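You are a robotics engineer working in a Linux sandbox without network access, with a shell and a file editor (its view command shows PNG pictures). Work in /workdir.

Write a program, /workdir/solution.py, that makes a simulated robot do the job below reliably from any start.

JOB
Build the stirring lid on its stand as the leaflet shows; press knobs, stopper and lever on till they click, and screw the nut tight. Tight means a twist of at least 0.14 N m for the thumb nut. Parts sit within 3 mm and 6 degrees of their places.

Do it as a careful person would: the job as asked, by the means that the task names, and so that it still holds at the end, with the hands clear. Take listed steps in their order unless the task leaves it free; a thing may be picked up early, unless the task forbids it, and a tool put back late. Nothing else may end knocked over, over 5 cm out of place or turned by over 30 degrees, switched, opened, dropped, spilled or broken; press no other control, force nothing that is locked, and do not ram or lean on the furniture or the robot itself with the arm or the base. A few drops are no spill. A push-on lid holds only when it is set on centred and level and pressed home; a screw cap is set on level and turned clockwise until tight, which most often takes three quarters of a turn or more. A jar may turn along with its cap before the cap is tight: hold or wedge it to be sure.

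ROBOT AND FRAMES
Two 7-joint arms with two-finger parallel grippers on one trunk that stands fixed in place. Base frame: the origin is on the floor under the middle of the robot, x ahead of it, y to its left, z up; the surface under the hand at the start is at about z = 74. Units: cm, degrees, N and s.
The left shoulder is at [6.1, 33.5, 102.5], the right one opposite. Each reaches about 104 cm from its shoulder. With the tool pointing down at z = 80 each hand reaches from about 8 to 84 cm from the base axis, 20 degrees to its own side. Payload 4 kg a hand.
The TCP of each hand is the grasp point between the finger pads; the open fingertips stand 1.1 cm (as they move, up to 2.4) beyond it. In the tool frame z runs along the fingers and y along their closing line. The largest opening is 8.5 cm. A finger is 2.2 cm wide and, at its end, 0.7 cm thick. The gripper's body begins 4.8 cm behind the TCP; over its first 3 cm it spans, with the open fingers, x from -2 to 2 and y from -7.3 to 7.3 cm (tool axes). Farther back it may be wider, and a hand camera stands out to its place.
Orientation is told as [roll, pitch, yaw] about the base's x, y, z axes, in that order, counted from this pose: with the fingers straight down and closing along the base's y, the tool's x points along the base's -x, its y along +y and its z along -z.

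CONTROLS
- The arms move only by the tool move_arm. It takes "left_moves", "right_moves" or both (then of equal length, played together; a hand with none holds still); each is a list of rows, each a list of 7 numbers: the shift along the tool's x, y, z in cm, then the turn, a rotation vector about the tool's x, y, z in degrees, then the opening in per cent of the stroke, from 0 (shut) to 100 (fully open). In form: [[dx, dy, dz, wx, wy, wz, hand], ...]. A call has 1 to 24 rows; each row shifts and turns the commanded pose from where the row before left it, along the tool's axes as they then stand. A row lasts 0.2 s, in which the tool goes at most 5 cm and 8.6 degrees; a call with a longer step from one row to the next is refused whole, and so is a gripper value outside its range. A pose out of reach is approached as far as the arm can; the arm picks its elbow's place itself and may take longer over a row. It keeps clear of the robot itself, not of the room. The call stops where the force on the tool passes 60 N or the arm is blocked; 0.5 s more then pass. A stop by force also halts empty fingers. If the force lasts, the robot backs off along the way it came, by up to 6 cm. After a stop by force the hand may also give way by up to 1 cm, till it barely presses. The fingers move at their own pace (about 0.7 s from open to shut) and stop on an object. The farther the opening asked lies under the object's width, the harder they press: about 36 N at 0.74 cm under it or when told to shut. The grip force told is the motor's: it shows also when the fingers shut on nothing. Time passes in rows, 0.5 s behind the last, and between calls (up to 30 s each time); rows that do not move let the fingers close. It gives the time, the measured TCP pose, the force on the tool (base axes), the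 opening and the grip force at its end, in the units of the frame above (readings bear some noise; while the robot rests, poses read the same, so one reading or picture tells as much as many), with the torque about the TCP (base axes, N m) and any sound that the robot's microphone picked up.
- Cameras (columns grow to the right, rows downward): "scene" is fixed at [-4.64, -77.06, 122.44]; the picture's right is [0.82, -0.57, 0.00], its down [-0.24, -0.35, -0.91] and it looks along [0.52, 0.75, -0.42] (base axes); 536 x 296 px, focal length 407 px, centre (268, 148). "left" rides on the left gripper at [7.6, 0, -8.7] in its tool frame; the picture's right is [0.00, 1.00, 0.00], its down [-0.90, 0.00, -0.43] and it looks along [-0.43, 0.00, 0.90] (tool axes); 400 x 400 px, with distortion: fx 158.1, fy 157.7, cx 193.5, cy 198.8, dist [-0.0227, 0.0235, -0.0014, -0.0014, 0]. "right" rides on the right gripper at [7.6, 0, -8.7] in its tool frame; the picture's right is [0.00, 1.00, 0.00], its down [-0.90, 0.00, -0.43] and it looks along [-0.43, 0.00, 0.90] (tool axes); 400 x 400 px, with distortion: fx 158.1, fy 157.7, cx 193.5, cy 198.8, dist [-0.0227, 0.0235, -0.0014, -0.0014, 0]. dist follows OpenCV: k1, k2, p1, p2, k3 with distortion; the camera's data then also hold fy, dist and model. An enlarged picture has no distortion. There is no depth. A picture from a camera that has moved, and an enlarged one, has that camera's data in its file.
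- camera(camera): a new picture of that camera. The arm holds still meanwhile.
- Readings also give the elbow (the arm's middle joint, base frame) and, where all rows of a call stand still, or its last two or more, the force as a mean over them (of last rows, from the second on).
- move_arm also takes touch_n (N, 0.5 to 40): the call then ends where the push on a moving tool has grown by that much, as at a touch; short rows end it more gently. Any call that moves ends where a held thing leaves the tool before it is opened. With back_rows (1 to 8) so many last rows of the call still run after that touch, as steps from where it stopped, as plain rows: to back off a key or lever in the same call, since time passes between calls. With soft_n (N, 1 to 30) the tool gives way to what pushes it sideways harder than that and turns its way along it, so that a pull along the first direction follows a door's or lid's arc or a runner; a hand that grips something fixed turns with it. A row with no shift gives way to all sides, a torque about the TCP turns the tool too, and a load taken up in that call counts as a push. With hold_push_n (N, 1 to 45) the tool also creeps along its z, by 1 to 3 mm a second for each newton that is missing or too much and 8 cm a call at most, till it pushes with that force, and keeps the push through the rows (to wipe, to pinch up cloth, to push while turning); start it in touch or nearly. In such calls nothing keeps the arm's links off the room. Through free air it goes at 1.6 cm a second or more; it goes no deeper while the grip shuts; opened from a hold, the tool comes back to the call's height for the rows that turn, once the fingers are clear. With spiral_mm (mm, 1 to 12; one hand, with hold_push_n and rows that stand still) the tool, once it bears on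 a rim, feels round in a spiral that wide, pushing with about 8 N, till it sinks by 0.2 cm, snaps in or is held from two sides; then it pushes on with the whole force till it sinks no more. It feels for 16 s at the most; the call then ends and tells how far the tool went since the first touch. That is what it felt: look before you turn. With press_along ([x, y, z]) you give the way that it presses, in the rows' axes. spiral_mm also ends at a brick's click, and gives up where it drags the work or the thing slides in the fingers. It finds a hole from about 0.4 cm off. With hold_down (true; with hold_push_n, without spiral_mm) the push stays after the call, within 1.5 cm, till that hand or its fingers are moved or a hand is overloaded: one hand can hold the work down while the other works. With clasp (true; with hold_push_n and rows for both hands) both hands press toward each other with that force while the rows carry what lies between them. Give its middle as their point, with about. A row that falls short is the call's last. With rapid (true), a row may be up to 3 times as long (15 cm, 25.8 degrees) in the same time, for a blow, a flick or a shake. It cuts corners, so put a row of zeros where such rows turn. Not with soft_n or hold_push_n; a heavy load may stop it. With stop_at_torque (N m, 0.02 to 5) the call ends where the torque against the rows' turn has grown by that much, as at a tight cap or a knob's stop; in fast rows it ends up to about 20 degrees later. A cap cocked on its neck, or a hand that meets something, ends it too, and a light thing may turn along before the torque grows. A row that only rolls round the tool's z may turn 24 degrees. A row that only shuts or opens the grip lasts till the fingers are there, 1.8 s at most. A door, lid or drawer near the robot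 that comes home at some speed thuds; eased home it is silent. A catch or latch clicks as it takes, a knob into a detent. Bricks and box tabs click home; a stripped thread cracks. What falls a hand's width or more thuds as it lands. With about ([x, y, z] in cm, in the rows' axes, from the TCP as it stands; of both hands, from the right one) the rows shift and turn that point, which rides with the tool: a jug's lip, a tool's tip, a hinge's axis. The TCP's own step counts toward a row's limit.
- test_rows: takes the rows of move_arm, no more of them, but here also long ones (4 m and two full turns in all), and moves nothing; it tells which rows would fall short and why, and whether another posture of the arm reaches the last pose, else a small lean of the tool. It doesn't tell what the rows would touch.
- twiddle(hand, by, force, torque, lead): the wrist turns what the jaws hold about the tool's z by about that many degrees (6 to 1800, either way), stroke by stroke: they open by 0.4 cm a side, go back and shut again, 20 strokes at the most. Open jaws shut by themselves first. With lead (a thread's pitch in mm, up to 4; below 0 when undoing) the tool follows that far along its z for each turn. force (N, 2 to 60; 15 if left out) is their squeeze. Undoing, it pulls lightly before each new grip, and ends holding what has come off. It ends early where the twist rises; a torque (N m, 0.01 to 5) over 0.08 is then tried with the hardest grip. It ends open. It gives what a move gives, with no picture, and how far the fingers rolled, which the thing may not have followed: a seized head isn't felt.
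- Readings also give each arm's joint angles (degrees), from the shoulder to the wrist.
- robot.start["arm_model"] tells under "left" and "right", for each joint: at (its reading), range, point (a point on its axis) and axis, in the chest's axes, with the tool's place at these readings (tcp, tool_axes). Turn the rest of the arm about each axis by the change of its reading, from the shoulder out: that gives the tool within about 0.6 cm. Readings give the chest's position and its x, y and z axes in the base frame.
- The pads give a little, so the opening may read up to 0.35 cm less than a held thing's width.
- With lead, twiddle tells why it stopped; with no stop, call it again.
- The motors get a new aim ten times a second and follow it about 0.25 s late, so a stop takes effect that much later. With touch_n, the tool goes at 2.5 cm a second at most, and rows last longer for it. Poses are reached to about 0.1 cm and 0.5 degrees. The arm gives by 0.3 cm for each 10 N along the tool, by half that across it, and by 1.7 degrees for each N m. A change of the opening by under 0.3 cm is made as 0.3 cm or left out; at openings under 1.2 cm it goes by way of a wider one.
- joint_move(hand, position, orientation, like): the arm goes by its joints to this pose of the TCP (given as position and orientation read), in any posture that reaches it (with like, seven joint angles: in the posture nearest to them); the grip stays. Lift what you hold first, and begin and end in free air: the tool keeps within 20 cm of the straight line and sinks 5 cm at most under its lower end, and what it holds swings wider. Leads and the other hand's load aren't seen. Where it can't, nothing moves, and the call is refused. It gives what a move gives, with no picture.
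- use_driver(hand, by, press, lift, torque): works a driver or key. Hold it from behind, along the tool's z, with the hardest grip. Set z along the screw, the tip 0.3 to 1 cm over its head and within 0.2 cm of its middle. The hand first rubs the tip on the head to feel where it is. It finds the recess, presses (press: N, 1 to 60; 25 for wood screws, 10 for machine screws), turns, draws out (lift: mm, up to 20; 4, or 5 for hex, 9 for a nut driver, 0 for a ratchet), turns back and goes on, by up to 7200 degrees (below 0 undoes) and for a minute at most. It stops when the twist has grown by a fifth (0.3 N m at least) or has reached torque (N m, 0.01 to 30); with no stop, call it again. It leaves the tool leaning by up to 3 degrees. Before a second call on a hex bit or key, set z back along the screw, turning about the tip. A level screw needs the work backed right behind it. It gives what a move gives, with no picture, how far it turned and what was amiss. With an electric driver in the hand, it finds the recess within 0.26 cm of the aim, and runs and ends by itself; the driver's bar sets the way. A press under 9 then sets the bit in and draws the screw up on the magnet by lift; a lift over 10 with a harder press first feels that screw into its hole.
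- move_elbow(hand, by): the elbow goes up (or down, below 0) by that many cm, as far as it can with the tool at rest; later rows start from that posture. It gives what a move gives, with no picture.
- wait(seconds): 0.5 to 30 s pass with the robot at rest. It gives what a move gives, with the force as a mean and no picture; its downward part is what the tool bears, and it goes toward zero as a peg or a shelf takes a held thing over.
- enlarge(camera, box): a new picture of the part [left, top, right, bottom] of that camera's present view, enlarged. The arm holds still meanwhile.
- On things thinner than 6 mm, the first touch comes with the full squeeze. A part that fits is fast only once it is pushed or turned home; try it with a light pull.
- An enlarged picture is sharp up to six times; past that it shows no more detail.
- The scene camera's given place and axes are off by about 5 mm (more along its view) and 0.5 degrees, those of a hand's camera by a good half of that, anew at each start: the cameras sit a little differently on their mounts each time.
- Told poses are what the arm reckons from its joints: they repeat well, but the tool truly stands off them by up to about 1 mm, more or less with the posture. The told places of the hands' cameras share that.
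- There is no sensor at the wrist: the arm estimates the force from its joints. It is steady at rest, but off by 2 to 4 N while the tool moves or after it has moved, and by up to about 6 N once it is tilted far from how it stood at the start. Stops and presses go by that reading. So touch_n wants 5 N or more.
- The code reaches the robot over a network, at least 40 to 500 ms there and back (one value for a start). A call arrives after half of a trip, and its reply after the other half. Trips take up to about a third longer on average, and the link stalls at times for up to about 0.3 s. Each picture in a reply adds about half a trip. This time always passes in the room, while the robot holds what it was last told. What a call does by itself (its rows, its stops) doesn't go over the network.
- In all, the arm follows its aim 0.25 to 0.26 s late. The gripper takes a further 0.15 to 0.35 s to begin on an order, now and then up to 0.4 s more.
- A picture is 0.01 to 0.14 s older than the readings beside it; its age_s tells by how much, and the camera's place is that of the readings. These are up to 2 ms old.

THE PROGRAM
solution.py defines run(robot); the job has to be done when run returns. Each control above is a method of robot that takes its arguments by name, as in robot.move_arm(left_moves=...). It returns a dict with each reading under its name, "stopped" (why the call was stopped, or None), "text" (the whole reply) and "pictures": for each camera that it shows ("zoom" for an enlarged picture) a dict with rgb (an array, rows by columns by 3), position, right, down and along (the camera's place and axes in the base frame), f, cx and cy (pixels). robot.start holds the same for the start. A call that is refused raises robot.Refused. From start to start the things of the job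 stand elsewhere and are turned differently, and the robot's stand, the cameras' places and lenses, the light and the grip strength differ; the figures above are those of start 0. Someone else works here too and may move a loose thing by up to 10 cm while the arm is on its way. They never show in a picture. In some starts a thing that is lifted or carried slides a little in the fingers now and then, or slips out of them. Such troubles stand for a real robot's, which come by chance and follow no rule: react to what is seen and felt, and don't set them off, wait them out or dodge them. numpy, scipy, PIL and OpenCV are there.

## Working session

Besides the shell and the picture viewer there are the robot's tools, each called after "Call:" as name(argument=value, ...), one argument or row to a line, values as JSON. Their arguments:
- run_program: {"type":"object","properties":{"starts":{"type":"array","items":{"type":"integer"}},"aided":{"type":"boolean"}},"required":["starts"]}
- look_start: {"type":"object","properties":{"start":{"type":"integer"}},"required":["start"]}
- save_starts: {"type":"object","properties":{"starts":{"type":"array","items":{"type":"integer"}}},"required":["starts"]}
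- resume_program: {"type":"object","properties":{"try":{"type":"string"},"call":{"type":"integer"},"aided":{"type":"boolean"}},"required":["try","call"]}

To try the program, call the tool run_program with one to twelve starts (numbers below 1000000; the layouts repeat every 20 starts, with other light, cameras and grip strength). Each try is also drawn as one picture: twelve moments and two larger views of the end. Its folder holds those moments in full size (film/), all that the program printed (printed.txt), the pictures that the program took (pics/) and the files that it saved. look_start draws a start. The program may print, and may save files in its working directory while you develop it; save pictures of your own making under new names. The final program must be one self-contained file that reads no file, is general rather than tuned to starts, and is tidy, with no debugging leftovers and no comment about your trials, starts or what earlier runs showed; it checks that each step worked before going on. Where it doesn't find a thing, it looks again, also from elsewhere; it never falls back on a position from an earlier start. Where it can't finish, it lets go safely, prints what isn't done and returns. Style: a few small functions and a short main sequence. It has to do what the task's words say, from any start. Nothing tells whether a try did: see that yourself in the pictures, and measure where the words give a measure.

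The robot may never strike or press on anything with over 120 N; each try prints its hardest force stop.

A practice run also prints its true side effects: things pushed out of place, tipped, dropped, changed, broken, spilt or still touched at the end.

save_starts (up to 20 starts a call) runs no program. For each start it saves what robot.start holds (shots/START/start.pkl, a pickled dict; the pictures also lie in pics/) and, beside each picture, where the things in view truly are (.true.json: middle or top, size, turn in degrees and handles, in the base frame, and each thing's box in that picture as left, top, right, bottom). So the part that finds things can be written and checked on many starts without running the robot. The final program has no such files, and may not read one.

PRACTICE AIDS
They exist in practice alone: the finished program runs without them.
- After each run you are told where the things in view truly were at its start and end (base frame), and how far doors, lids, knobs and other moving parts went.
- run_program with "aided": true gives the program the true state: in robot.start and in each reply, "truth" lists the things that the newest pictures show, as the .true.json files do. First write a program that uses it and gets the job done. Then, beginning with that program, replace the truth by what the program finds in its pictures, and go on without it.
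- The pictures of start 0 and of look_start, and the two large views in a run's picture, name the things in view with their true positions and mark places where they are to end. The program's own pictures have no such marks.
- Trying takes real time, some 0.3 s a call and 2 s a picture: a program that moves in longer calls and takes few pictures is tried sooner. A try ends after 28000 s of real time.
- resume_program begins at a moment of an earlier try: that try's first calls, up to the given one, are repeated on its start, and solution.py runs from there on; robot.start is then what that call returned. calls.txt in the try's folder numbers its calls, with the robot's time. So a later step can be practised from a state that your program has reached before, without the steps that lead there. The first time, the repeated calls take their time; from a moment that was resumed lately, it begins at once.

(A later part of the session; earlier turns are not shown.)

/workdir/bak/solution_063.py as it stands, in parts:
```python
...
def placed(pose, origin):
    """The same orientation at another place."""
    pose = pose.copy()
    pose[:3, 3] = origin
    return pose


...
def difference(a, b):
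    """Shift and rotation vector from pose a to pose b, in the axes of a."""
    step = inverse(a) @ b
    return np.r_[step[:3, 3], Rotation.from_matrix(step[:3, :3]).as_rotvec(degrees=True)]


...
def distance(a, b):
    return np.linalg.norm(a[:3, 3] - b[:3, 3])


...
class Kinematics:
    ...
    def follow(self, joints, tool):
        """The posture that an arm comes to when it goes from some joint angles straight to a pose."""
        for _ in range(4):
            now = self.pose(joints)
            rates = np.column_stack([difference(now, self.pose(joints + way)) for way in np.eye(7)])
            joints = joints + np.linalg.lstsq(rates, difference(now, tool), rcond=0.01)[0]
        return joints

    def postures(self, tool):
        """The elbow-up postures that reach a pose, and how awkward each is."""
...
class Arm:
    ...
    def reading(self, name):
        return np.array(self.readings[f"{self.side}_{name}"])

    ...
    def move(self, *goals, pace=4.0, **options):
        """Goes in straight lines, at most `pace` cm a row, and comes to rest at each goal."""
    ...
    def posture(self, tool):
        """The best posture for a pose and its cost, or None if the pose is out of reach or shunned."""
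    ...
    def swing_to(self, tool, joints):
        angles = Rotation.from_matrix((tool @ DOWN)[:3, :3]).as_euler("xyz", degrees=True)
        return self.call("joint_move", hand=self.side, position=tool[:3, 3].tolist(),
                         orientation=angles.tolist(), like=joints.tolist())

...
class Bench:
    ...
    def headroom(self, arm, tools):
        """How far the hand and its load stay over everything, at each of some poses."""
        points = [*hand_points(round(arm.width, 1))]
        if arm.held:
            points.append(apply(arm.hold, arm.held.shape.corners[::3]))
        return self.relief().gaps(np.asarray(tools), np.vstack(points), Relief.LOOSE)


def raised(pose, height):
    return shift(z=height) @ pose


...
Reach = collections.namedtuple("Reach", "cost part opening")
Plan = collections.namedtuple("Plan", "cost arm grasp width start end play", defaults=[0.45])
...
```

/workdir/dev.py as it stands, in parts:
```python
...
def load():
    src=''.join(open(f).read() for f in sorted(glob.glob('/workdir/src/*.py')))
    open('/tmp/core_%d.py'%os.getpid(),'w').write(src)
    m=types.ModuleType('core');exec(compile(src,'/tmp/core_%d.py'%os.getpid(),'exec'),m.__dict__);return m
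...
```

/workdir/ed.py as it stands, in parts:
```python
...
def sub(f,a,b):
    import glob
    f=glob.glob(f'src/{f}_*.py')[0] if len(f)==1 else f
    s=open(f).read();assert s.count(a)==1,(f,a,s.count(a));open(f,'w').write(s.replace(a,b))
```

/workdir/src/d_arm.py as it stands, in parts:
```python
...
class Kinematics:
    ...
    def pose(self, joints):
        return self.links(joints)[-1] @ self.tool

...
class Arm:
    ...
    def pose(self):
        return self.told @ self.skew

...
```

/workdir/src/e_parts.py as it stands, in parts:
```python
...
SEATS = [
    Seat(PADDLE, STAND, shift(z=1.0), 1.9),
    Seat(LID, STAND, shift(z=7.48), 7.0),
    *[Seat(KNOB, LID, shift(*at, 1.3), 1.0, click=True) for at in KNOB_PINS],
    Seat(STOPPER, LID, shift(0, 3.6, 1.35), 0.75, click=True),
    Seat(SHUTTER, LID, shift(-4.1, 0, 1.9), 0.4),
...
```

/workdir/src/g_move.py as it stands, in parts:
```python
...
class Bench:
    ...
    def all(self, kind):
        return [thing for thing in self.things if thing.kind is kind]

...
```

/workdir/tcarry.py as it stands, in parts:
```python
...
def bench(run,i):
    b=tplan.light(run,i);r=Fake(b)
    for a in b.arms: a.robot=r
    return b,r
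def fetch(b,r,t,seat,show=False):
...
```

```bash
cd /workdir && pkill -f tcarry.py; cat > tcache.py <<'E'
import sys,pickle,numpy as np,tcarry as K
C=K.C;out=[]
def carry(b,r,t,p,lift):
    a=p.arm
    out.append(dict(run=run,i=i,k=b.things.index(t),side=a.side,grasp=p.grasp,width=p.width,start=tuple(p.start),end=tuple(p.end),lift=lift,pose=t.pose,readings=dict((k,v) for k,v in a.readings.items() if k.startswith(('left_','right_')))))
    pickle.dump(out,open(sys.argv[3],'wb'))
    return old(b,r,t,p,lift)
old=K.carry;K.carry=carry
for i in map(int,sys.argv[2].split(',')):
  for run in sys.argv[1].split(','):
    try: b,r=K.bench(run,i)
    except FileNotFoundError: continue
    seat=C.SEATS[i];t=max((t for t in b.all(seat.kind) if not t.fitted and t.pose is not None),key=lambda t:t.pose[2,2],default=None)
    try: t and K.fetch(b,r,t,seat)
    except C.Trouble as e: print(run,t.kind.name,'TROUBLE',e)
  print('done',i,flush=True)
E
export OMP_NUM_THREADS=1 OPENBLAS_NUM_THREADS=1
(python3 tcache.py 024_start20,024_start21,020_start2,043_start43,047_start44,022_start5,025_start26,052_start47,020_start8,026_start29 9,5,6,4,1,15,0,7,3,10,8,12,14,11,13,2 /tmp/p1.pkl > /tmp/k1.txt 2>&1 &)
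(python3 tcache.py 062_start70,026_start31,062_start72,062_start93,022_start14,051_start55,051_start56,062_start97,051_start58,047_start39 9,5,6,4,1,15,0,7,3,10,8,12,14,11,13,2 /tmp/p2.pkl > /tmp/k2.txt 2>&1 &)
sleep 5; cat src/a_geom.py; cat ed.py
```

```text
"""Builds the stirring lid on its stand, step by step as the leaflet shows.

Every part is found in the hand cameras by matching its shape, is stood upright where need be, is
measured again in the fingers, is set in its place by feel, and is looked at once more when let go.
Lengths are in cm, angles in degrees, and poses are 4 x 4 matrices in the base frame.
"""
import collections
import contextlib
import functools
import itertools

import cv2
import numpy as np
from scipy.spatial.transform import Rotation

X, Y, Z = np.eye(3)
IDENTITY = np.eye(4)


class Trouble(Exception):
    """A step did not work as it should."""


class Refusal(Trouble):
    """The robot would not do what it was asked."""


class Defeat(Exception):
    """A step has failed so often that the job is given up."""


# ------------------------------------------------------------------------------------------ poses

def shift(x=0.0, y=0.0, z=0.0):
    return placed(IDENTITY, (x, y, z))


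def turn(axis, degrees=1.0):
    pose = IDENTITY.copy()
    pose[:3, :3] = cv2.Rodrigues(np.radians(degrees) * np.asarray(axis, float))[0]
    return pose


def frame(x, y, z, origin):
    pose = np.eye(4)
    pose[:3] = np.column_stack([x, y, z, origin])
    return pose


def inverse(pose):
    back = pose.T.copy()
    back[:3, 3], back[3, :3] = -pose[:3, 3] @ pose[:3, :3], 0
    return back


def apply(pose, points):
    return np.asarray(points, float) @ pose[:3, :3].T + pose[:3, 3]


def placed(pose, origin):
    """The same orientation at another place."""
    pose = pose.copy()
    pose[:3, 3] = origin
    return pose


def about(point, rotation):
    """The motion that turns things about a point."""
    return shift(*point) @ rotation @ shift(*-point)


def unit(vector):
    return vector / np.maximum(np.linalg.norm(vector, axis=-1, keepdims=True), 1e-12)


def angle(a, b):
    return np.degrees(np.arccos(np.clip(unit(a) @ unit(b), -1, 1)))


def swing(a, b):
    """The least turn that takes direction a to direction b."""
    axis = np.cross(a, b)
    if np.linalg.norm(axis) < 1e-9:
        axis = np.cross(a, [0.3, 0.5, 0.8])
    return turn(unit(axis), angle(a, b))


def difference(a, b):
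    """Shift and rotation vector from pose a to pose b, in the axes of a."""
    step = inverse(a) @ b
    return np.r_[step[:3, 3], Rotation.from_matrix(step[:3, :3]).as_rotvec(degrees=True)]


def stepped(pose, step):
    return pose @ placed(turn(step[3:]), step[:3])


def distance(a, b):
    return np.linalg.norm(a[:3, 3] - b[:3, 3])


def heading(vector):
    return np.degrees(np.arctan2(vector[1], vector[0]))


def wrapped(degrees, period=360.0):
    return (degrees + period / 2) % period - period / 2

import os;os.chdir('/workdir')
def sub(f,a,b):
    import glob
    f=glob.glob(f'src/{f}_*.py')[0] if len(f)==1 else f
    s=open(f).read();assert s.count(a)==1,(f,a,s.count(a));open(f,'w').write(s.replace(a,b))
```

```bash
cd /workdir && python3 - <<'E'
from ed import sub
sub('d','''    def follow(self, joints, tool):
        """The posture that an arm comes to when it goes from some joint angles straight to a pose."""
        for _ in range(4):
            now = self.pose(joints)
            rates = np.column_stack([difference(now, self.pose(joints + way)) for way in np.eye(7)])
            joints = joints + np.linalg.lstsq(rates, difference(now, tool), rcond=0.01)[0]
        return joints
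''','''    def follow(self, joints, tool, freedoms=6):
        """The posture that an arm comes to when it goes straight to a pose; with three freedoms, to its place only."""
        for _ in range(4):
            now = self.pose(joints)
            rates = np.column_stack([difference(now, self.pose(joints + way)) for way in np.eye(7)])
            joints = joints + np.linalg.lstsq(rates[:freedoms], difference(now, tool)[:freedoms], rcond=0.01)[0]
        return joints

    def allows(self, joints):
        return np.all((joints > self.range[:, 0] + 6) & (joints < self.range[:, 1] - 6))
''')
sub('g','''def cross_by_joints(bench, arm, up, over, goal):
    """Goes up, swings over by the joints in short stages, and comes down; tells whether that way was clear."""
    first, last = arm.kinematics.follow(arm.reading("joint angles"), up), arm.posture(over)[0]
    room = bench.headroom(arm, [arm.kinematics.pose(joints) for joints in np.linspace(first, last, 40)])
    if room.min() < 1.0 or room[8:-8].min() < 2.0:
        return False
    if distance(arm.pose, up) > 0.2:
        arm.move(up)
    first = arm.reading("joint angles")
    stages = int((abs(last - first) / [45, 45, 45, 45, 45, 45, 110]).max()) + 1
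    try:
        for joints in np.linspace(first, last, stages + 1)[1:-1]:
            arm.swing_to(arm.kinematics.pose(joints), joints)
''','''def low_over(bench, arm, joints, point):
    """A posture near another one that has the hand over a point, no higher than it must be."""
    for _ in range(2):
        tool = placed(arm.kinematics.pose(joints), point)
        joints = arm.kinematics.follow(joints, raised(tool, max(3.5 - bench.headroom(arm, [tool])[0], 0.0)), 3)
    return joints


def swings(bench, arm, first, last):
    """Yields ways between two postures in short stages; with a load, first one that stays low over the table."""
    stages = int((abs(last - first) / [45, 45, 45, 45, 45, 45, 110]).max()) + 1
    if arm.held:
        ends = [np.r_[joints, arm.kinematics.pose(joints)[:3, 3]] for joints in (first, last)]
        stops = [low_over(bench, arm, stop[:7], stop[7:]) for stop in np.linspace(*ends, stages + 2)[1:-1]]
        if arm.kinematics.allows(np.array(stops)):
            yield np.array([first, *stops, last])
    yield np.linspace(first, last, stages + 1)


def swings_clear(bench, arm, stops):
    """Whether the hand and its load pass over everything on a way through some postures."""
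    way = [np.interp(np.linspace(0, len(stops) - 1, 40), range(len(stops)), joint) for joint in stops.T]
    room = bench.headroom(arm, [arm.kinematics.pose(joints) for joints in np.transpose(way)])
    return room.min() >= 1.0 and room[8:-8].min() >= 2.0


def cross_by_joints(bench, arm, up, over, goal):
    """Goes up, swings over by the joints in short stages, and comes down; tells whether that way was clear."""
    first, last = arm.kinematics.follow(arm.reading("joint angles"), up), arm.posture(over)[0]
    stops = next((stops for stops in swings(bench, arm, first, last) if swings_clear(bench, arm, stops)), None)
    if stops is None:
        return False
    if distance(arm.pose, up) > 0.2:
        arm.move(up)
    try:
        for joints in stops[1:-1]:
            arm.swing_to(arm.kinematics.pose(joints), joints)
''')
E
cat > tcmp.py <<'E'
"""compare carries, old and new"""
import sys,pickle,time,types,collections,numpy as np,tcarry as K,tplan
new=K.C;old=types.ModuleType('old');exec(open('bak/solution_063.py').read(),old.__dict__)
D=[d for f in('/tmp/p1.pkl','/tmp/p2.pkl') for d in pickle.load(open(f,'rb'))]
part,n=map(int,sys.argv[1:3]);R=[]
for d in D[part::n]:
    res=[]
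    for C in(old,new):
        K.C=tplan.C=C;b,r=K.bench(d['run'],d['i']);t=b.things[d['k']];t.pose=d['pose'];a=b.arms[d['side']=='right'];a.readings.update(d['readings'])
        p=C.Plan(0,a,d['grasp'],d['width'],C.Reach(*d['start']),C.Reach(*d['end']));t0=time.process_time()
        try:
            P,calls=K.carry(b,r,t,p,d['lift']);L=np.r_[0,np.linalg.norm(np.diff(P,axis=0),axis=1)]
            res.append((P[:,0].min(),P[:,2].max(),L.sum(),len(calls),time.process_time()-t0,calls))
        except C.Trouble: res.append(None)
    R.append((d['run'],t.kind.name,d['lift']==3,*res))
pickle.dump(R,open(f'/tmp/cmp{part}.pkl','wb'))
E
cat > tcs.py <<'E'
import pickle,glob,numpy as np
R=[r for f in glob.glob('/tmp/cmp?.pkl') for r in pickle.load(open(f,'rb'))]
print(len(R),'fail old',sum(r[3] is None for r in R),'new',sum(r[4] is None for r in R))
R=[r for r in R if r[3] and r[4]]
for g in(True,False):
  for k,name in((3,'old'),(4,'new')):
    A=np.array([r[k][:5] for r in R if r[2]==g])
    print('regrip' if g else 'seat',name,len(A),'x<-17:',(A[:,0]<-17).sum(),'x<-22:',(A[:,0]<-22).sum(),'top mean %.1f >14: %d >20: %d'%(A[:,1].mean(),(A[:,1]>14).sum(),(A[:,1]>20).sum()),'len %.0f calls %.1f cpu %.2f max %.1f'%(*A[:,2:].mean(0),A[:,4].max()))
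for r in R:
    if r[4][0]<-18 or r[4][1]>r[3][1]+2 or (r[2] and r[4][1]>17): print(*r[:3],*['x%.0f top%.0f %s'%(q[0],q[1],q[5]) for q in r[3:]],sep=' | ')
E
sleep 100; cat /tmp/k1.txt /tmp/k2.txt
```

```text
done 9
done 5
done 6
done 9
done 5
```

```bash
cd /workdir && export OMP_NUM_THREADS=1 OPENBLAS_NUM_THREADS=1; sleep 120; cat /tmp/k1.txt /tmp/k2.txt; time python3 tcmp.py 0 2; python3 tcs.py
```

```text
done 9
done 5
done 6
done 4
done 1
done 9
done 5
done 6
done 4
96 fail old 0 new 0
regrip old 46 x<-17: 8 x<-22: 1 top mean 9.4 >14: 9 >20: 2 len 30 calls 3.5 cpu 1.21 max 2.2
regrip new 46 x<-17: 2 x<-22: 0 top mean 6.9 >14: 2 >20: 0 len 22 calls 4.3 cpu 1.11 max 2.7
seat old 50 x<-17: 2 x<-22: 0 top mean 18.6 >14: 50 >20: 16 len 26 calls 2.1 cpu 1.06 max 2.2
seat new 50 x<-17: 2 x<-22: 0 top mean 18.0 >14: 47 >20: 15 len 25 calls 2.4 cpu 1.11 max 2.7
024_start20 | knob | True | x-20 top4 jjjm | x-17 top6 jjjjm
047_start44 | thumb nut | False | x-20 top19 jm | x-20 top18 jjm
025_start26 | thumb nut | True | x-16 top10 mjjm | x-16 top12 jjjm
062_start97 | stopper | False | x-14 top21 mjm | x-14 top24 mjjm
062_start70 | knob | True | x-20 top12 mjm | x-19 top5 jjjm
real	5m25.103s
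user	3m35.387s
sys	0m0.809s
```

```bash
cd /workdir && pkill -f tcache.py; sleep 1; export OMP_NUM_THREADS=1 OPENBLAS_NUM_THREADS=1; rm /tmp/cmp?.pkl
sed -e "s/^part,n=/D=[d for d in D if d['lift']==3 and d['i'] in(3,4,5,6,9) and d['run'] in('020_start2','043_start43','047_start44','052_start47','026_start31','051_start56','062_start72')];print(len(D))\npart,n=/" tcmp.py > tcmp2.py
(timeout 100 python3 tcmp2.py 0 2 &) ; timeout 100 python3 tcmp2.py 1 2; sleep 6; python3 tcs.py 2>&1 | head -4; python3 - <<'E'
import pickle,glob
for f in glob.glob('/tmp/cmp?.pkl'):
  for r in pickle.load(open(f,'rb')):
    if not r[3] or not r[4] or r[3][0]<-18 or r[3][1]>14 or r[4][1]>14: print(*r[:2],*[q and 'x%.0f top%.0f %s'%(q[0],q[1],q[5]) for q in r[3:]],sep=' | ')
E
cat src/*.py > solution.py; awk 'length>120' solution.py; python3 -m pyflakes solution.py 2>&1 | head
```

```text
34
34
34 fail old 0 new 0
regrip old 34 x<-17: 7 x<-22: 5 top mean 10.9 >14: 9 >20: 2 len 38 calls 3.9 cpu 1.23 max 2.1
regrip new 34 x<-17: 1 x<-22: 0 top mean 7.3 >14: 2 >20: 0 len 25 calls 4.5 cpu 1.14 max 3.0
Traceback (most recent call last):
043_start43 | knob | x-14 top15 mjjm | x-14 top5 jjjm
020_start2 | stopper | x-38 top15 mjjjjm | x-16 top12 jjjjjm
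047_start44 | stopper | x-14 top19 mjjm | x-14 top11 jjjm
047_start44 | knob | x-35 top12 jjjjm | x-15 top6 jjjjjm
051_start56 | lever | x-14 top24 jjm | x-14 top15 jjjjm
026_start31 | knob | x-26 top15 mjjjm | x-15 top5 jjjjjm
051_start56 | knob | x-19 top6 mjjm | x-19 top5 jjjm
026_start31 | knob | x-21 top13 mjjjm | x-14 top7 jjjjm
043_start43 | knob | x-14 top16 mjm | x-14 top16 mjjm
043_start43 | stopper | x-16 top16 mjjm | x-14 top7 mjjjm
052_start47 | knob | x-14 top19 mjjm | x-14 top9 mjjjm
043_start43 | knob | x-34 top12 mjjjjm | x-15 top6 jjjjjm
052_start47 | knob | x-24 top12 jjjm | x-14 top10 mjjjjm
062_start72 | knob | x-14 top24 jjjm | x-14 top11 jjjjm
python3.13: No module named pyflakes
```

```bash
cd /workdir && cp solution.py bak/solution_065.py && rm -rf bak/src_065 && cp -r src bak/src_065 && python3 -c "import solution" && pgrep -fa 'python3 t'
```

```text
(no output)
```

Call:
run_program(
  starts=[136,122,123,124,127,130,131,132,134,99],
)

```text
start 136: the program ran to its end; ended at 2366 s after 1109 calls; force stops 0; side effects: none; picture: runs/065_start136/film.png
truly, at the start (base frame, cm): stirring paddle middle [46.2, 27.0, 81.9], turned -95.0 degrees; pouring lid middle [32.7, 35.9, 76.6], turned -64.0 degrees; spout shutter middle [42.4, -12.9, 76.4], turned -90.0 degrees; short spring middle [32.4, -21.2, 75.8], turned -142.0 degrees; link frame middle [47.1, 37.8, 76.3], turned -95.0 degrees; shaft seal middle [37.3, -5.0, 75.6], turned -5.0 degrees; long spring middle [39.0, -13.5, 76.1], turned -91.0 degrees; thrust washer middle [42.4, -7.7, 76.1], turned -90.0 degrees; drive bar middle [47.4, -10.0, 75.7], turned -90.0 degrees; clamp knob middle [24.2, -12.4, 74.7], turned -152.0 degrees; clamp knob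 middle [39.9, -18.6, 75.9], turned 11.0 degrees; clamp knob middle [34.0, -18.2, 75.9], turned 69.0 degrees; clamp knob middle [35.4, -28.4, 74.7], turned -115.0 degrees; vent stopper middle [38.4, -28.3, 74.6], turned -19.0 degrees; thumb lever middle [48.2, -18.0, 76.1], turned -33.0 degrees; thumb nut middle [28.0, -21.4, 76.0], turned -76.0 degrees
truly, at the end (base frame, cm): stirring paddle middle [42.9, 9.0, 81.8], turned -89.0 degrees; pouring lid middle [42.9, 6.4, 82.9], turned -90.0 degrees; spout shutter middle [42.9, 13.1, 84.5], turned -90.0 degrees; short spring middle [42.9, -0.1, 84.0], turned -120.0 degrees; link frame middle [42.9, 8.8, 85.4], turned -90.0 degrees; shaft seal middle [42.9, 9.0, 84.0], turned -13.0 degrees; long spring middle [42.8, 9.0, 85.3], turned -123.0 degrees; thrust washer middle [42.9, 9.0, 86.4], turned -76.0 degrees; drive bar middle [42.9, 8.9, 87.1], turned -89.0 degrees; clamp knob middle [39.1, 6.0, 83.8], turned -130.0 degrees; clamp knob middle [46.6, 12.0, 83.8], turned -89.0 degrees; clamp knob middle [46.7, 6.0, 83.8], turned 122.0 degrees; clamp knob middle [39.0, 12.0, 83.8], turned 159.0 degrees; vent stopper middle [46.5, 9.0, 83.9], turned -112.0 degrees; thumb lever middle [42.9, 1.9, 84.3], turned -90.0 degrees; thumb nut middle [42.9, 9.0, 88.5], turned -162.0 degrees

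start 122: the program ran to its end; ended at 1841 s after 1048 calls; force stops 0; side effects: none; picture: runs/065_start122/film.png
truly, at the start (base frame, cm): stirring paddle middle [55.6, 35.1, 81.9], turned -89.0 degrees; pouring lid middle [43.5, 40.1, 76.6], turned -89.0 degrees; spout shutter middle [52.4, -2.9, 76.4], turned -90.0 degrees; short spring middle [50.0, -10.7, 75.8], turned -61.0 degrees; link frame middle [55.3, 45.9, 76.3], turned -89.0 degrees; shaft seal middle [46.9, 2.3, 75.6], turned -90.0 degrees; long spring middle [45.0, -5.2, 76.1], turned 76.0 degrees; thrust washer middle [52.4, 2.3, 76.1], turned -90.0 degrees; drive bar middle [57.4, 0.0, 75.7], turned -90.0 degrees; clamp knob middle [46.7, 6.5, 75.0], turned -27.0 degrees; clamp knob middle [41.4, -2.9, 76.2], turned -90.0 degrees; clamp knob middle [41.7, -11.4, 75.9], turned -3.0 degrees; clamp knob middle [35.5, -14.1, 74.7], turned -139.0 degrees; vent stopper middle [53.8, -12.7, 75.8], turned -46.0 degrees; thumb lever middle [57.4, -11.0, 76.7], turned -90.0 degrees; thumb nut middle [46.9, -13.3, 76.0], turned -90.0 degrees
truly, at the end (base frame, cm): stirring paddle middle [52.9, 19.0, 81.8], turned -89.0 degrees; pouring lid middle [52.9, 16.4, 82.9], turned -90.0 degrees; spout shutter middle [52.8, 23.1, 84.5], turned -90.0 degrees; short spring middle [53.0, 9.8, 84.0], turned -38.0 degrees; link frame middle [52.9, 18.7, 85.4], turned -90.0 degrees; shaft seal middle [52.8, 19.0, 84.0], turned -63.0 degrees; long spring middle [52.9, 19.0, 85.3], turned 77.0 degrees; thrust washer middle [52.8, 19.0, 86.4], turned -33.0 degrees; drive bar middle [52.9, 19.0, 87.1], turned -90.0 degrees; clamp knob middle [56.7, 16.0, 83.8], turned 134.0 degrees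; clamp knob middle [56.6, 22.0, 83.8], turned -146.0 degrees; clamp knob middle [49.1, 16.0, 83.8], turned 102.0 degrees; clamp knob middle [49.0, 22.0, 83.8], turned 43.0 degrees; vent stopper middle [56.4, 19.0, 83.9], turned 177.0 degrees; thumb lever middle [52.8, 11.9, 84.3], turned -91.0 degrees; thumb nut middle [52.9, 19.0, 88.5], turned -61.0 degrees
Trying again, as the long spring is not seen on its seat.

start 123: the program ran to its end; ended at 2364 s after 1108 calls; force stops 0; side effects: none; picture: runs/065_start123/film.png
truly, at the start (base frame, cm): stirring paddle middle [50.3, 24.7, 81.9], turned -87.0 degrees; pouring lid middle [35.6, 21.1, 76.6], turned -174.0 degrees; spout shutter middle [47.8, -23.2, 76.4], turned 14.0 degrees; short spring middle [48.7, -19.5, 75.8], turned -133.0 degrees; link frame middle [49.8, 35.5, 76.3], turned -87.0 degrees; shaft seal middle [33.2, -16.4, 75.6], turned -96.0 degrees; long spring middle [43.1, -16.7, 76.1], turned -179.0 degrees; thrust washer middle [47.4, -12.7, 76.1], turned -90.0 degrees; drive bar middle [52.4, -15.0, 75.7], turned -90.0 degrees; clamp knob middle [36.2, -21.9, 75.9], turned 3.0 degrees; clamp knob middle [47.9, -16.4, 75.9], turned -5.0 degrees; clamp knob middle [38.1, -26.8, 75.9], turned -64.0 degrees; clamp knob middle [40.4, -10.7, 75.9], turned -83.0 degrees; vent stopper middle [38.6, -31.6, 75.8], turned 154.0 degrees; thumb lever middle [52.4, -26.0, 76.7], turned -90.0 degrees; thumb nut middle [45.7, -32.7, 75.4], turned 176.0 degrees
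truly, at the end (base frame, cm): stirring paddle middle [47.9, 4.0, 81.7], turned -90.0 degrees; pouring lid middle [48.0, 1.3, 82.9], turned -90.0 degrees; spout shutter middle [48.0, 8.1, 84.5], turned 90.0 degrees; short spring middle [47.9, -5.2, 84.0], turned -153.0 degrees; link frame middle [48.0, 3.8, 85.4], turned -90.0 degrees; shaft seal middle [47.9, 4.0, 84.0], turned -64.0 degrees; long spring middle [47.9, 4.0, 85.3], turned -176.0 degrees; thrust washer middle [48.0, 4.0, 86.4], turned -6.0 degrees; drive bar middle [47.9, 4.0, 87.1], turned -90.0 degrees; clamp knob middle [51.8, 7.0, 83.8], turned 77.0 degrees; clamp knob middle [44.2, 7.0, 83.8], turned -165.0 degrees; clamp knob middle [44.2, 1.0, 83.8], turned 37.0 degrees; clamp knob middle [51.8, 1.0, 83.8], turned 177.0 degrees; vent stopper middle [51.6, 4.0, 83.9], turned -115.0 degrees; thumb lever middle [48.0, -3.1, 84.3], turned -89.0 degrees; thumb nut middle [47.9, 4.0, 88.5], turned -164.0 degrees

start 124: the program ran to its end; ended at 2030 s after 1199 calls; force stops 0; side effects: none; picture: runs/065_start124/film.png
truly, at the start (base frame, cm): stirring paddle middle [51.4, 21.2, 81.9], turned -86.0 degrees; pouring lid middle [37.8, 30.1, 76.6], turned -5.0 degrees; spout shutter middle [47.9, -19.2, 76.4], turned 31.0 degrees; short spring middle [45.1, -24.2, 75.8], turned -45.0 degrees; link frame middle [50.6, 31.9, 76.3], turned -86.0 degrees; shaft seal middle [34.0, -33.5, 74.4], turned 14.0 degrees; long spring middle [39.6, -16.0, 76.1], turned 162.0 degrees; thrust washer middle [47.4, -12.7, 76.1], turned -90.0 degrees; drive bar middle [52.4, -15.0, 75.7], turned -90.0 degrees; clamp knob middle [40.8, -11.1, 75.9], turned 22.0 degrees; clamp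 knob middle [36.5, -19.3, 75.9], turned -82.0 degrees; clamp knob middle [48.7, -23.9, 75.9], turned 90.0 degrees; clamp knob middle [36.4, -21.8, 75.9], turned 168.0 degrees; vent stopper middle [58.7, -30.5, 74.6], turned 41.0 degrees; thumb lever middle [52.4, -26.0, 76.7], turned -90.0 degrees; thumb nut middle [28.4, -24.8, 74.8], turned 80.0 degrees
truly, at the end (base frame, cm): stirring paddle middle [47.9, 4.0, 81.7], turned -89.0 degrees; pouring lid middle [47.9, 1.3, 82.9], turned -90.0 degrees; spout shutter middle [48.0, 8.1, 84.5], turned 89.0 degrees; short spring middle [47.8, -5.1, 84.0], turned -31.0 degrees; link frame middle [47.9, 3.8, 85.4], turned -91.0 degrees; shaft seal middle [47.9, 4.0, 84.0], turned 66.0 degrees; long spring middle [47.9, 4.0, 85.3], turned 179.0 degrees; thrust washer middle [47.9, 4.0, 86.4], turned -10.0 degrees; drive bar middle [47.9, 4.0, 87.1], turned -92.0 degrees; clamp knob middle [44.1, 7.0, 83.8], turned -149.0 degrees; clamp knob middle [51.7, 7.0, 83.8], turned 151.0 degrees; clamp knob middle [51.7, 1.0, 83.8], turned -84.0 degrees; clamp knob middle [44.1, 1.0, 83.8], turned -113.0 degrees; vent stopper middle [51.5, 4.0, 83.9], turned 66.0 degrees; thumb lever middle [47.8, -3.1, 84.3], turned -90.0 degrees; thumb nut middle [47.9, 4.0, 88.5], turned -173.0 degrees
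Trying again, as the lid is not where it was.
Trying again, as the seal slipped in the fingers.

start 127: the program ran to its end; ended at 1991 s after 1137 calls; force stops 0; side effects: none; picture: runs/065_start127/film.png
truly, at the start (base frame, cm): stirring paddle middle [49.4, 23.7, 81.9], turned -96.0 degrees; pouring lid middle [35.2, 26.1, 76.6], turned 100.0 degrees; spout shutter middle [45.8, -18.8, 76.4], turned -169.0 degrees; short spring middle [44.0, -23.9, 75.8], turned -177.0 degrees; link frame middle [50.5, 34.5, 76.3], turned -96.0 degrees; shaft seal middle [39.4, -11.5, 75.6], turned -4.0 degrees; long spring middle [40.0, -21.7, 76.1], turned 99.0 degrees; thrust washer middle [47.4, -12.7, 76.1], turned -90.0 degrees; drive bar middle [52.4, -15.0, 75.7], turned -90.0 degrees; clamp knob middle [53.2, -32.7, 74.7], turned -55.0 degrees; clamp knob middle [47.1, -23.9, 75.9], turned 8.0 degrees; clamp knob middle [37.1, -26.1, 75.9], turned -28.0 degrees; clamp knob middle [42.8, -12.6, 75.9], turned -7.0 degrees; vent stopper middle [47.4, -28.3, 76.3], turned -90.0 degrees; thumb lever middle [52.4, -26.0, 76.7], turned -90.0 degrees; thumb nut middle [30.7, -26.5, 75.2], turned -89.0 degrees
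truly, at the end (base frame, cm): stirring paddle middle [47.8, 3.9, 81.8], turned -89.0 degrees; pouring lid middle [47.9, 1.2, 82.9], turned -90.0 degrees; spout shutter middle [47.9, 8.0, 84.5], turned 90.0 degrees; short spring middle [47.9, -5.3, 84.0], turned 151.0 degrees; link frame middle [47.9, 3.7, 85.4], turned -90.0 degrees; shaft seal middle [47.9, 3.9, 84.0], turned -19.0 degrees; long spring middle [47.8, 3.9, 85.3], turned 121.0 degrees; thrust washer middle [47.8, 3.9, 86.4], turned -6.0 degrees; drive bar middle [47.8, 3.9, 87.1], turned -90.0 degrees; clamp knob middle [51.7, 6.9, 83.8], turned -7.0 degrees; clamp knob middle [44.1, 0.9, 83.8], turned 162.0 degrees; clamp knob middle [44.1, 6.9, 83.8], turned -92.0 degrees; clamp knob middle [51.7, 0.9, 83.8], turned -120.0 degrees; vent stopper middle [51.5, 3.9, 83.9], turned -109.0 degrees; thumb lever middle [48.0, -3.2, 84.3], turned -88.0 degrees; thumb nut middle [47.8, 3.9, 88.5], turned 6.0 degrees
Trying again, as the lever has swung round in the fingers.

start 130: the program ran to its end; ended at 1953 s after 995 calls; force stops 0; side effects: none; picture: runs/065_start130/film.png
truly, at the start (base frame, cm): stirring paddle middle [50.7, 26.5, 81.9], turned -85.0 degrees; pouring lid middle [36.0, 34.6, 76.6], turned 69.0 degrees; spout shutter middle [47.4, -12.9, 76.4], turned -90.0 degrees; short spring middle [45.7, -20.5, 75.8], turned -60.0 degrees; link frame middle [49.8, 37.3, 76.3], turned -85.0 degrees; shaft seal middle [37.4, -6.0, 75.6], turned -145.0 degrees; long spring middle [42.3, -15.3, 76.1], turned -14.0 degrees; thrust washer middle [47.4, -7.7, 76.1], turned -90.0 degrees; drive bar middle [52.4, -10.0, 75.7], turned -90.0 degrees; clamp knob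 middle [29.1, -12.8, 74.7], turned 106.0 degrees; clamp knob middle [42.0, -19.5, 75.9], turned 23.0 degrees; clamp knob middle [36.4, -18.1, 76.2], turned -90.0 degrees; clamp knob middle [31.0, -15.2, 74.7], turned 164.0 degrees; vent stopper middle [33.2, -21.5, 75.8], turned -136.0 degrees; thumb lever middle [52.4, -21.0, 76.7], turned -90.0 degrees; thumb nut middle [43.3, -24.8, 76.0], turned 32.0 degrees
truly, at the end (base frame, cm): stirring paddle middle [47.9, 9.0, 81.8], turned -90.0 degrees; pouring lid middle [48.0, 6.3, 82.9], turned -90.0 degrees; spout shutter middle [48.0, 13.0, 84.5], turned -90.0 degrees; short spring middle [47.9, -0.2, 84.0], turned -37.0 degrees; link frame middle [48.0, 8.7, 85.4], turned -90.0 degrees; shaft seal middle [47.9, 8.9, 84.0], turned -81.0 degrees; long spring middle [47.9, 8.9, 85.3], turned 28.0 degrees; thrust washer middle [47.9, 8.9, 86.4], turned -8.0 degrees; drive bar middle [47.9, 8.9, 87.1], turned -92.0 degrees; clamp knob middle [51.8, 11.9, 83.8], turned 67.0 degrees; clamp knob middle [44.1, 5.9, 83.8], turned 141.0 degrees; clamp knob middle [51.7, 5.9, 83.8], turned -31.0 degrees; clamp knob middle [44.2, 11.9, 83.8], turned 131.0 degrees; vent stopper middle [51.6, 8.9, 83.9], turned -102.0 degrees; thumb lever middle [48.0, 1.8, 84.3], turned -89.0 degrees; thumb nut middle [48.0, 8.9, 88.5], turned 34.0 degrees

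start 131: the program ran to its end; ended at 2031 s after 994 calls; force stops 0; side effects: none; picture: runs/065_start131/film.png
truly, at the start (base frame, cm): stirring paddle middle [54.1, 29.3, 81.9], turned -86.0 degrees; pouring lid middle [41.7, 33.8, 76.6], turned -86.0 degrees; spout shutter middle [52.4, -12.9, 76.4], turned -90.0 degrees; short spring middle [45.6, -8.0, 75.8], turned 65.0 degrees; link frame middle [53.3, 40.1, 76.3], turned -86.0 degrees; shaft seal middle [39.8, -3.8, 75.0], turned -90.0 degrees; long spring middle [46.9, -19.4, 76.1], turned 166.0 degrees; thrust washer middle [52.4, -7.7, 76.1], turned -90.0 degrees; drive bar middle [57.7, -12.5, 75.7], turned 67.0 degrees; clamp knob middle [40.4, -19.5, 75.9], turned -47.0 degrees; clamp knob middle [41.4, -12.9, 76.2], turned -90.0 degrees; clamp knob middle [52.0, -18.3, 75.9], turned -1.0 degrees; clamp knob middle [40.0, -27.2, 75.0], turned -112.0 degrees; vent stopper middle [44.7, -24.3, 75.8], turned -49.0 degrees; thumb lever middle [57.4, -21.0, 76.7], turned -90.0 degrees; thumb nut middle [33.5, -9.2, 74.8], turned -177.0 degrees
truly, at the end (base frame, cm): stirring paddle middle [52.8, 9.0, 81.8], turned -89.0 degrees; pouring lid middle [52.8, 6.4, 82.9], turned -90.0 degrees; spout shutter middle [52.7, 13.1, 84.5], turned -90.0 degrees; short spring middle [52.8, -0.2, 84.0], turned 69.0 degrees; link frame middle [52.7, 8.7, 85.4], turned -90.0 degrees; shaft seal middle [52.8, 9.0, 84.0], turned -154.0 degrees; long spring middle [52.8, 9.0, 85.3], turned 148.0 degrees; thrust washer middle [52.7, 9.0, 86.4], turned -88.0 degrees; drive bar middle [52.7, 9.0, 87.1], turned 91.0 degrees; clamp knob middle [49.0, 6.0, 83.8], turned -169.0 degrees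; clamp knob middle [56.6, 6.1, 83.8], turned -140.0 degrees; clamp knob middle [49.0, 12.0, 83.8], turned 100.0 degrees; clamp knob middle [56.6, 12.1, 83.8], turned -133.0 degrees; vent stopper middle [56.4, 9.1, 83.9], turned 114.0 degrees; thumb lever middle [52.8, 1.9, 84.3], turned -90.0 degrees; thumb nut middle [52.7, 9.0, 88.5], turned 177.0 degrees

start 132: the program ran to its end; ended at 1827 s after 939 calls; force stops 0; side effects: none; picture: runs/065_start132/film.png
truly, at the start (base frame, cm): stirring paddle middle [46.0, 28.4, 81.9], turned -88.0 degrees; pouring lid middle [31.5, 32.9, 76.6], turned -62.0 degrees; spout shutter middle [42.4, -12.9, 76.4], turned -90.0 degrees; short spring middle [42.6, -18.5, 75.8], turned -134.0 degrees; link frame middle [45.5, 39.2, 76.3], turned -88.0 degrees; shaft seal middle [32.0, -3.8, 74.9], turned -166.0 degrees; long spring middle [36.9, -12.9, 76.1], turned -90.0 degrees; thrust washer middle [42.4, -7.7, 76.1], turned -90.0 degrees; drive bar middle [47.4, -10.0, 75.7], turned -90.0 degrees; clamp knob middle [31.4, -7.7, 76.2], turned -90.0 degrees; clamp knob middle [31.4, -12.9, 76.2], turned -90.0 degrees; clamp knob middle [33.9, -15.8, 75.9], turned -55.0 degrees; clamp knob middle [43.6, -25.0, 75.9], turned 122.0 degrees; vent stopper middle [29.0, -17.9, 75.8], turned -78.0 degrees; thumb lever middle [47.4, -21.0, 76.7], turned -90.0 degrees; thumb nut middle [30.5, -25.5, 76.0], turned 31.0 degrees
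truly, at the end (base frame, cm): stirring paddle middle [42.9, 9.1, 81.8], turned -89.0 degrees; pouring lid middle [42.9, 6.5, 82.9], turned -90.0 degrees; spout shutter middle [42.9, 13.2, 84.5], turned -90.0 degrees; short spring middle [43.0, -0.1, 84.0], turned -124.0 degrees; link frame middle [42.8, 8.8, 85.4], turned -90.0 degrees; shaft seal middle [42.9, 9.2, 84.0], turned -90.0 degrees; long spring middle [42.9, 9.2, 85.3], turned -120.0 degrees; thrust washer middle [42.9, 9.2, 86.4], turned -3.0 degrees; drive bar middle [42.9, 9.1, 87.1], turned -91.0 degrees; clamp knob middle [46.7, 12.2, 83.8], turned -107.0 degrees; clamp knob middle [46.7, 6.2, 83.8], turned -81.0 degrees; clamp knob middle [39.1, 6.1, 83.8], turned 130.0 degrees; clamp knob middle [39.1, 12.1, 83.8], turned -146.0 degrees; vent stopper middle [46.5, 9.2, 83.9], turned -68.0 degrees; thumb lever middle [42.9, 2.1, 84.3], turned -90.0 degrees; thumb nut middle [42.9, 9.2, 88.5], turned -165.0 degrees

start 134: the program ran to its end; ended at 2063 s after 1214 calls; force stops 0; side effects: none; picture: runs/065_start134/film.png
truly, at the start (base frame, cm): stirring paddle middle [45.4, 30.7, 81.9], turned -86.0 degrees; pouring lid middle [29.7, 33.0, 76.6], turned -177.0 degrees; spout shutter middle [42.4, -12.9, 76.4], turned -90.0 degrees; short spring middle [32.7, -20.5, 75.8], turned -163.0 degrees; link frame middle [44.8, 41.5, 76.3], turned -86.0 degrees; shaft seal middle [29.8, -27.0, 74.9], turned 176.0 degrees; long spring middle [36.9, -12.9, 76.1], turned -90.0 degrees; thrust washer middle [42.4, -7.7, 76.1], turned -90.0 degrees; drive bar middle [47.4, -10.0, 75.7], turned -90.0 degrees; clamp knob middle [39.4, -30.7, 74.7], turned -21.0 degrees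; clamp knob middle [41.3, -18.2, 75.9], turned 125.0 degrees; clamp knob middle [33.4, -17.7, 75.9], turned 156.0 degrees; clamp knob middle [27.0, -19.7, 75.0], turned -67.0 degrees; vent stopper middle [26.9, -14.4, 74.6], turned -87.0 degrees; thumb lever middle [47.2, -18.9, 76.1], turned 174.0 degrees; thumb nut middle [35.4, -24.2, 76.0], turned 126.0 degrees
truly, at the end (base frame, cm): stirring paddle middle [42.9, 9.0, 81.8], turned -89.0 degrees; pouring lid middle [42.9, 6.4, 82.9], turned -89.0 degrees; spout shutter middle [42.8, 13.1, 84.5], turned -89.0 degrees; short spring middle [43.0, -0.1, 84.0], turned -160.0 degrees; link frame middle [42.9, 8.8, 85.4], turned -89.0 degrees; shaft seal middle [42.8, 9.0, 84.0], turned -89.0 degrees; long spring middle [42.8, 9.0, 85.3], turned -80.0 degrees; thrust washer middle [42.8, 9.0, 86.4], turned -24.0 degrees; drive bar middle [42.8, 9.0, 87.1], turned -90.0 degrees; clamp knob middle [39.1, 6.0, 83.8], turned 8.0 degrees; clamp knob middle [46.6, 12.1, 83.8], turned 156.0 degrees; clamp knob middle [39.0, 12.0, 83.8], turned 31.0 degrees; clamp knob middle [46.7, 6.1, 83.8], turned 58.0 degrees; vent stopper middle [46.4, 9.1, 83.9], turned 47.0 degrees; thumb lever middle [42.9, 1.9, 84.3], turned -89.0 degrees; thumb nut middle [42.8, 9.0, 88.5], turned -170.0 degrees
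Trying again, as the knob slipped in the fingers.

start 99: the program ran to its end; ended at 1676 s after 1020 calls; force stops 0; side effects: none; picture: runs/065_start99/film.png
truly, at the start (base frame, cm): stirring paddle middle [52.3, 15.9, 81.9], turned -88.0 degrees; pouring lid middle [37.4, 25.0, 76.6], turned -35.0 degrees; spout shutter middle [42.5, -19.7, 76.4], turned -117.0 degrees; short spring middle [45.3, -25.8, 75.8], turned 57.0 degrees; link frame middle [51.9, 26.7, 76.3], turned -88.0 degrees; shaft seal middle [33.2, -25.5, 75.6], turned 19.0 degrees; long spring middle [39.6, -23.8, 76.1], turned -7.0 degrees; thrust washer middle [47.4, -17.7, 76.1], turned -90.0 degrees; drive bar middle [52.4, -20.0, 75.7], turned -90.0 degrees; clamp knob middle [36.0, -14.6, 75.9], turned 39.0 degrees; clamp knob middle [47.8, -21.0, 75.9], turned 89.0 degrees; clamp knob middle [49.1, -25.9, 75.9], turned -138.0 degrees; clamp knob middle [36.4, -35.2, 75.9], turned -19.0 degrees; vent stopper middle [34.0, -19.5, 75.8], turned 126.0 degrees; thumb lever middle [52.4, -31.0, 76.7], turned -90.0 degrees; thumb nut middle [33.1, -31.4, 76.0], turned -180.0 degrees
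truly, at the end (base frame, cm): stirring paddle middle [47.9, -0.9, 81.7], turned -89.0 degrees; pouring lid middle [48.0, -3.6, 82.9], turned -90.0 degrees; spout shutter middle [48.0, 3.1, 84.5], turned -90.0 degrees; short spring middle [48.0, -10.1, 84.0], turned 40.0 degrees; link frame middle [48.0, -1.2, 85.4], turned -90.0 degrees; shaft seal middle [47.9, -0.9, 84.0], turned -83.0 degrees; long spring middle [47.9, -0.9, 85.3], turned -21.0 degrees; thrust washer middle [48.0, -0.9, 86.4], turned -20.0 degrees; drive bar middle [47.9, -0.9, 87.1], turned -89.0 degrees; clamp knob middle [44.2, -3.9, 83.8], turned 51.0 degrees; clamp knob middle [51.8, -3.9, 83.8], turned 80.0 degrees; clamp knob middle [51.8, 2.1, 83.8], turned 146.0 degrees; clamp knob middle [44.2, 2.1, 83.8], turned -103.0 degrees; vent stopper middle [51.6, -0.9, 83.9], turned 121.0 degrees; thumb lever middle [48.0, -8.0, 84.3], turned -90.0 degrees; thumb nut middle [47.9, -0.9, 88.5], turned 169.0 degrees
Trying again, as the knob is not where it was.
```

```bash
cd /workdir && cmp solution.py bak/solution_065.py && for d in runs/065_*; do echo $d $(grep -c twiddle $d/calls.txt) $(tr '\n' ' ' < $d/printed.txt); done
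```

```text
runs/065_start122 5 Trying again, as the long spring is not seen on its seat.
runs/065_start123 4
runs/065_start124 4 Trying again, as the lid is not where it was. Trying again, as the seal slipped in the fingers.
runs/065_start127 4 Trying again, as the lever has swung round in the fingers.
runs/065_start130 4
runs/065_start131 4
runs/065_start132 4
runs/065_start134 5 Trying again, as the knob slipped in the fingers.
runs/065_start136 5
runs/065_start99 5 Trying again, as the knob is not where it was.
```

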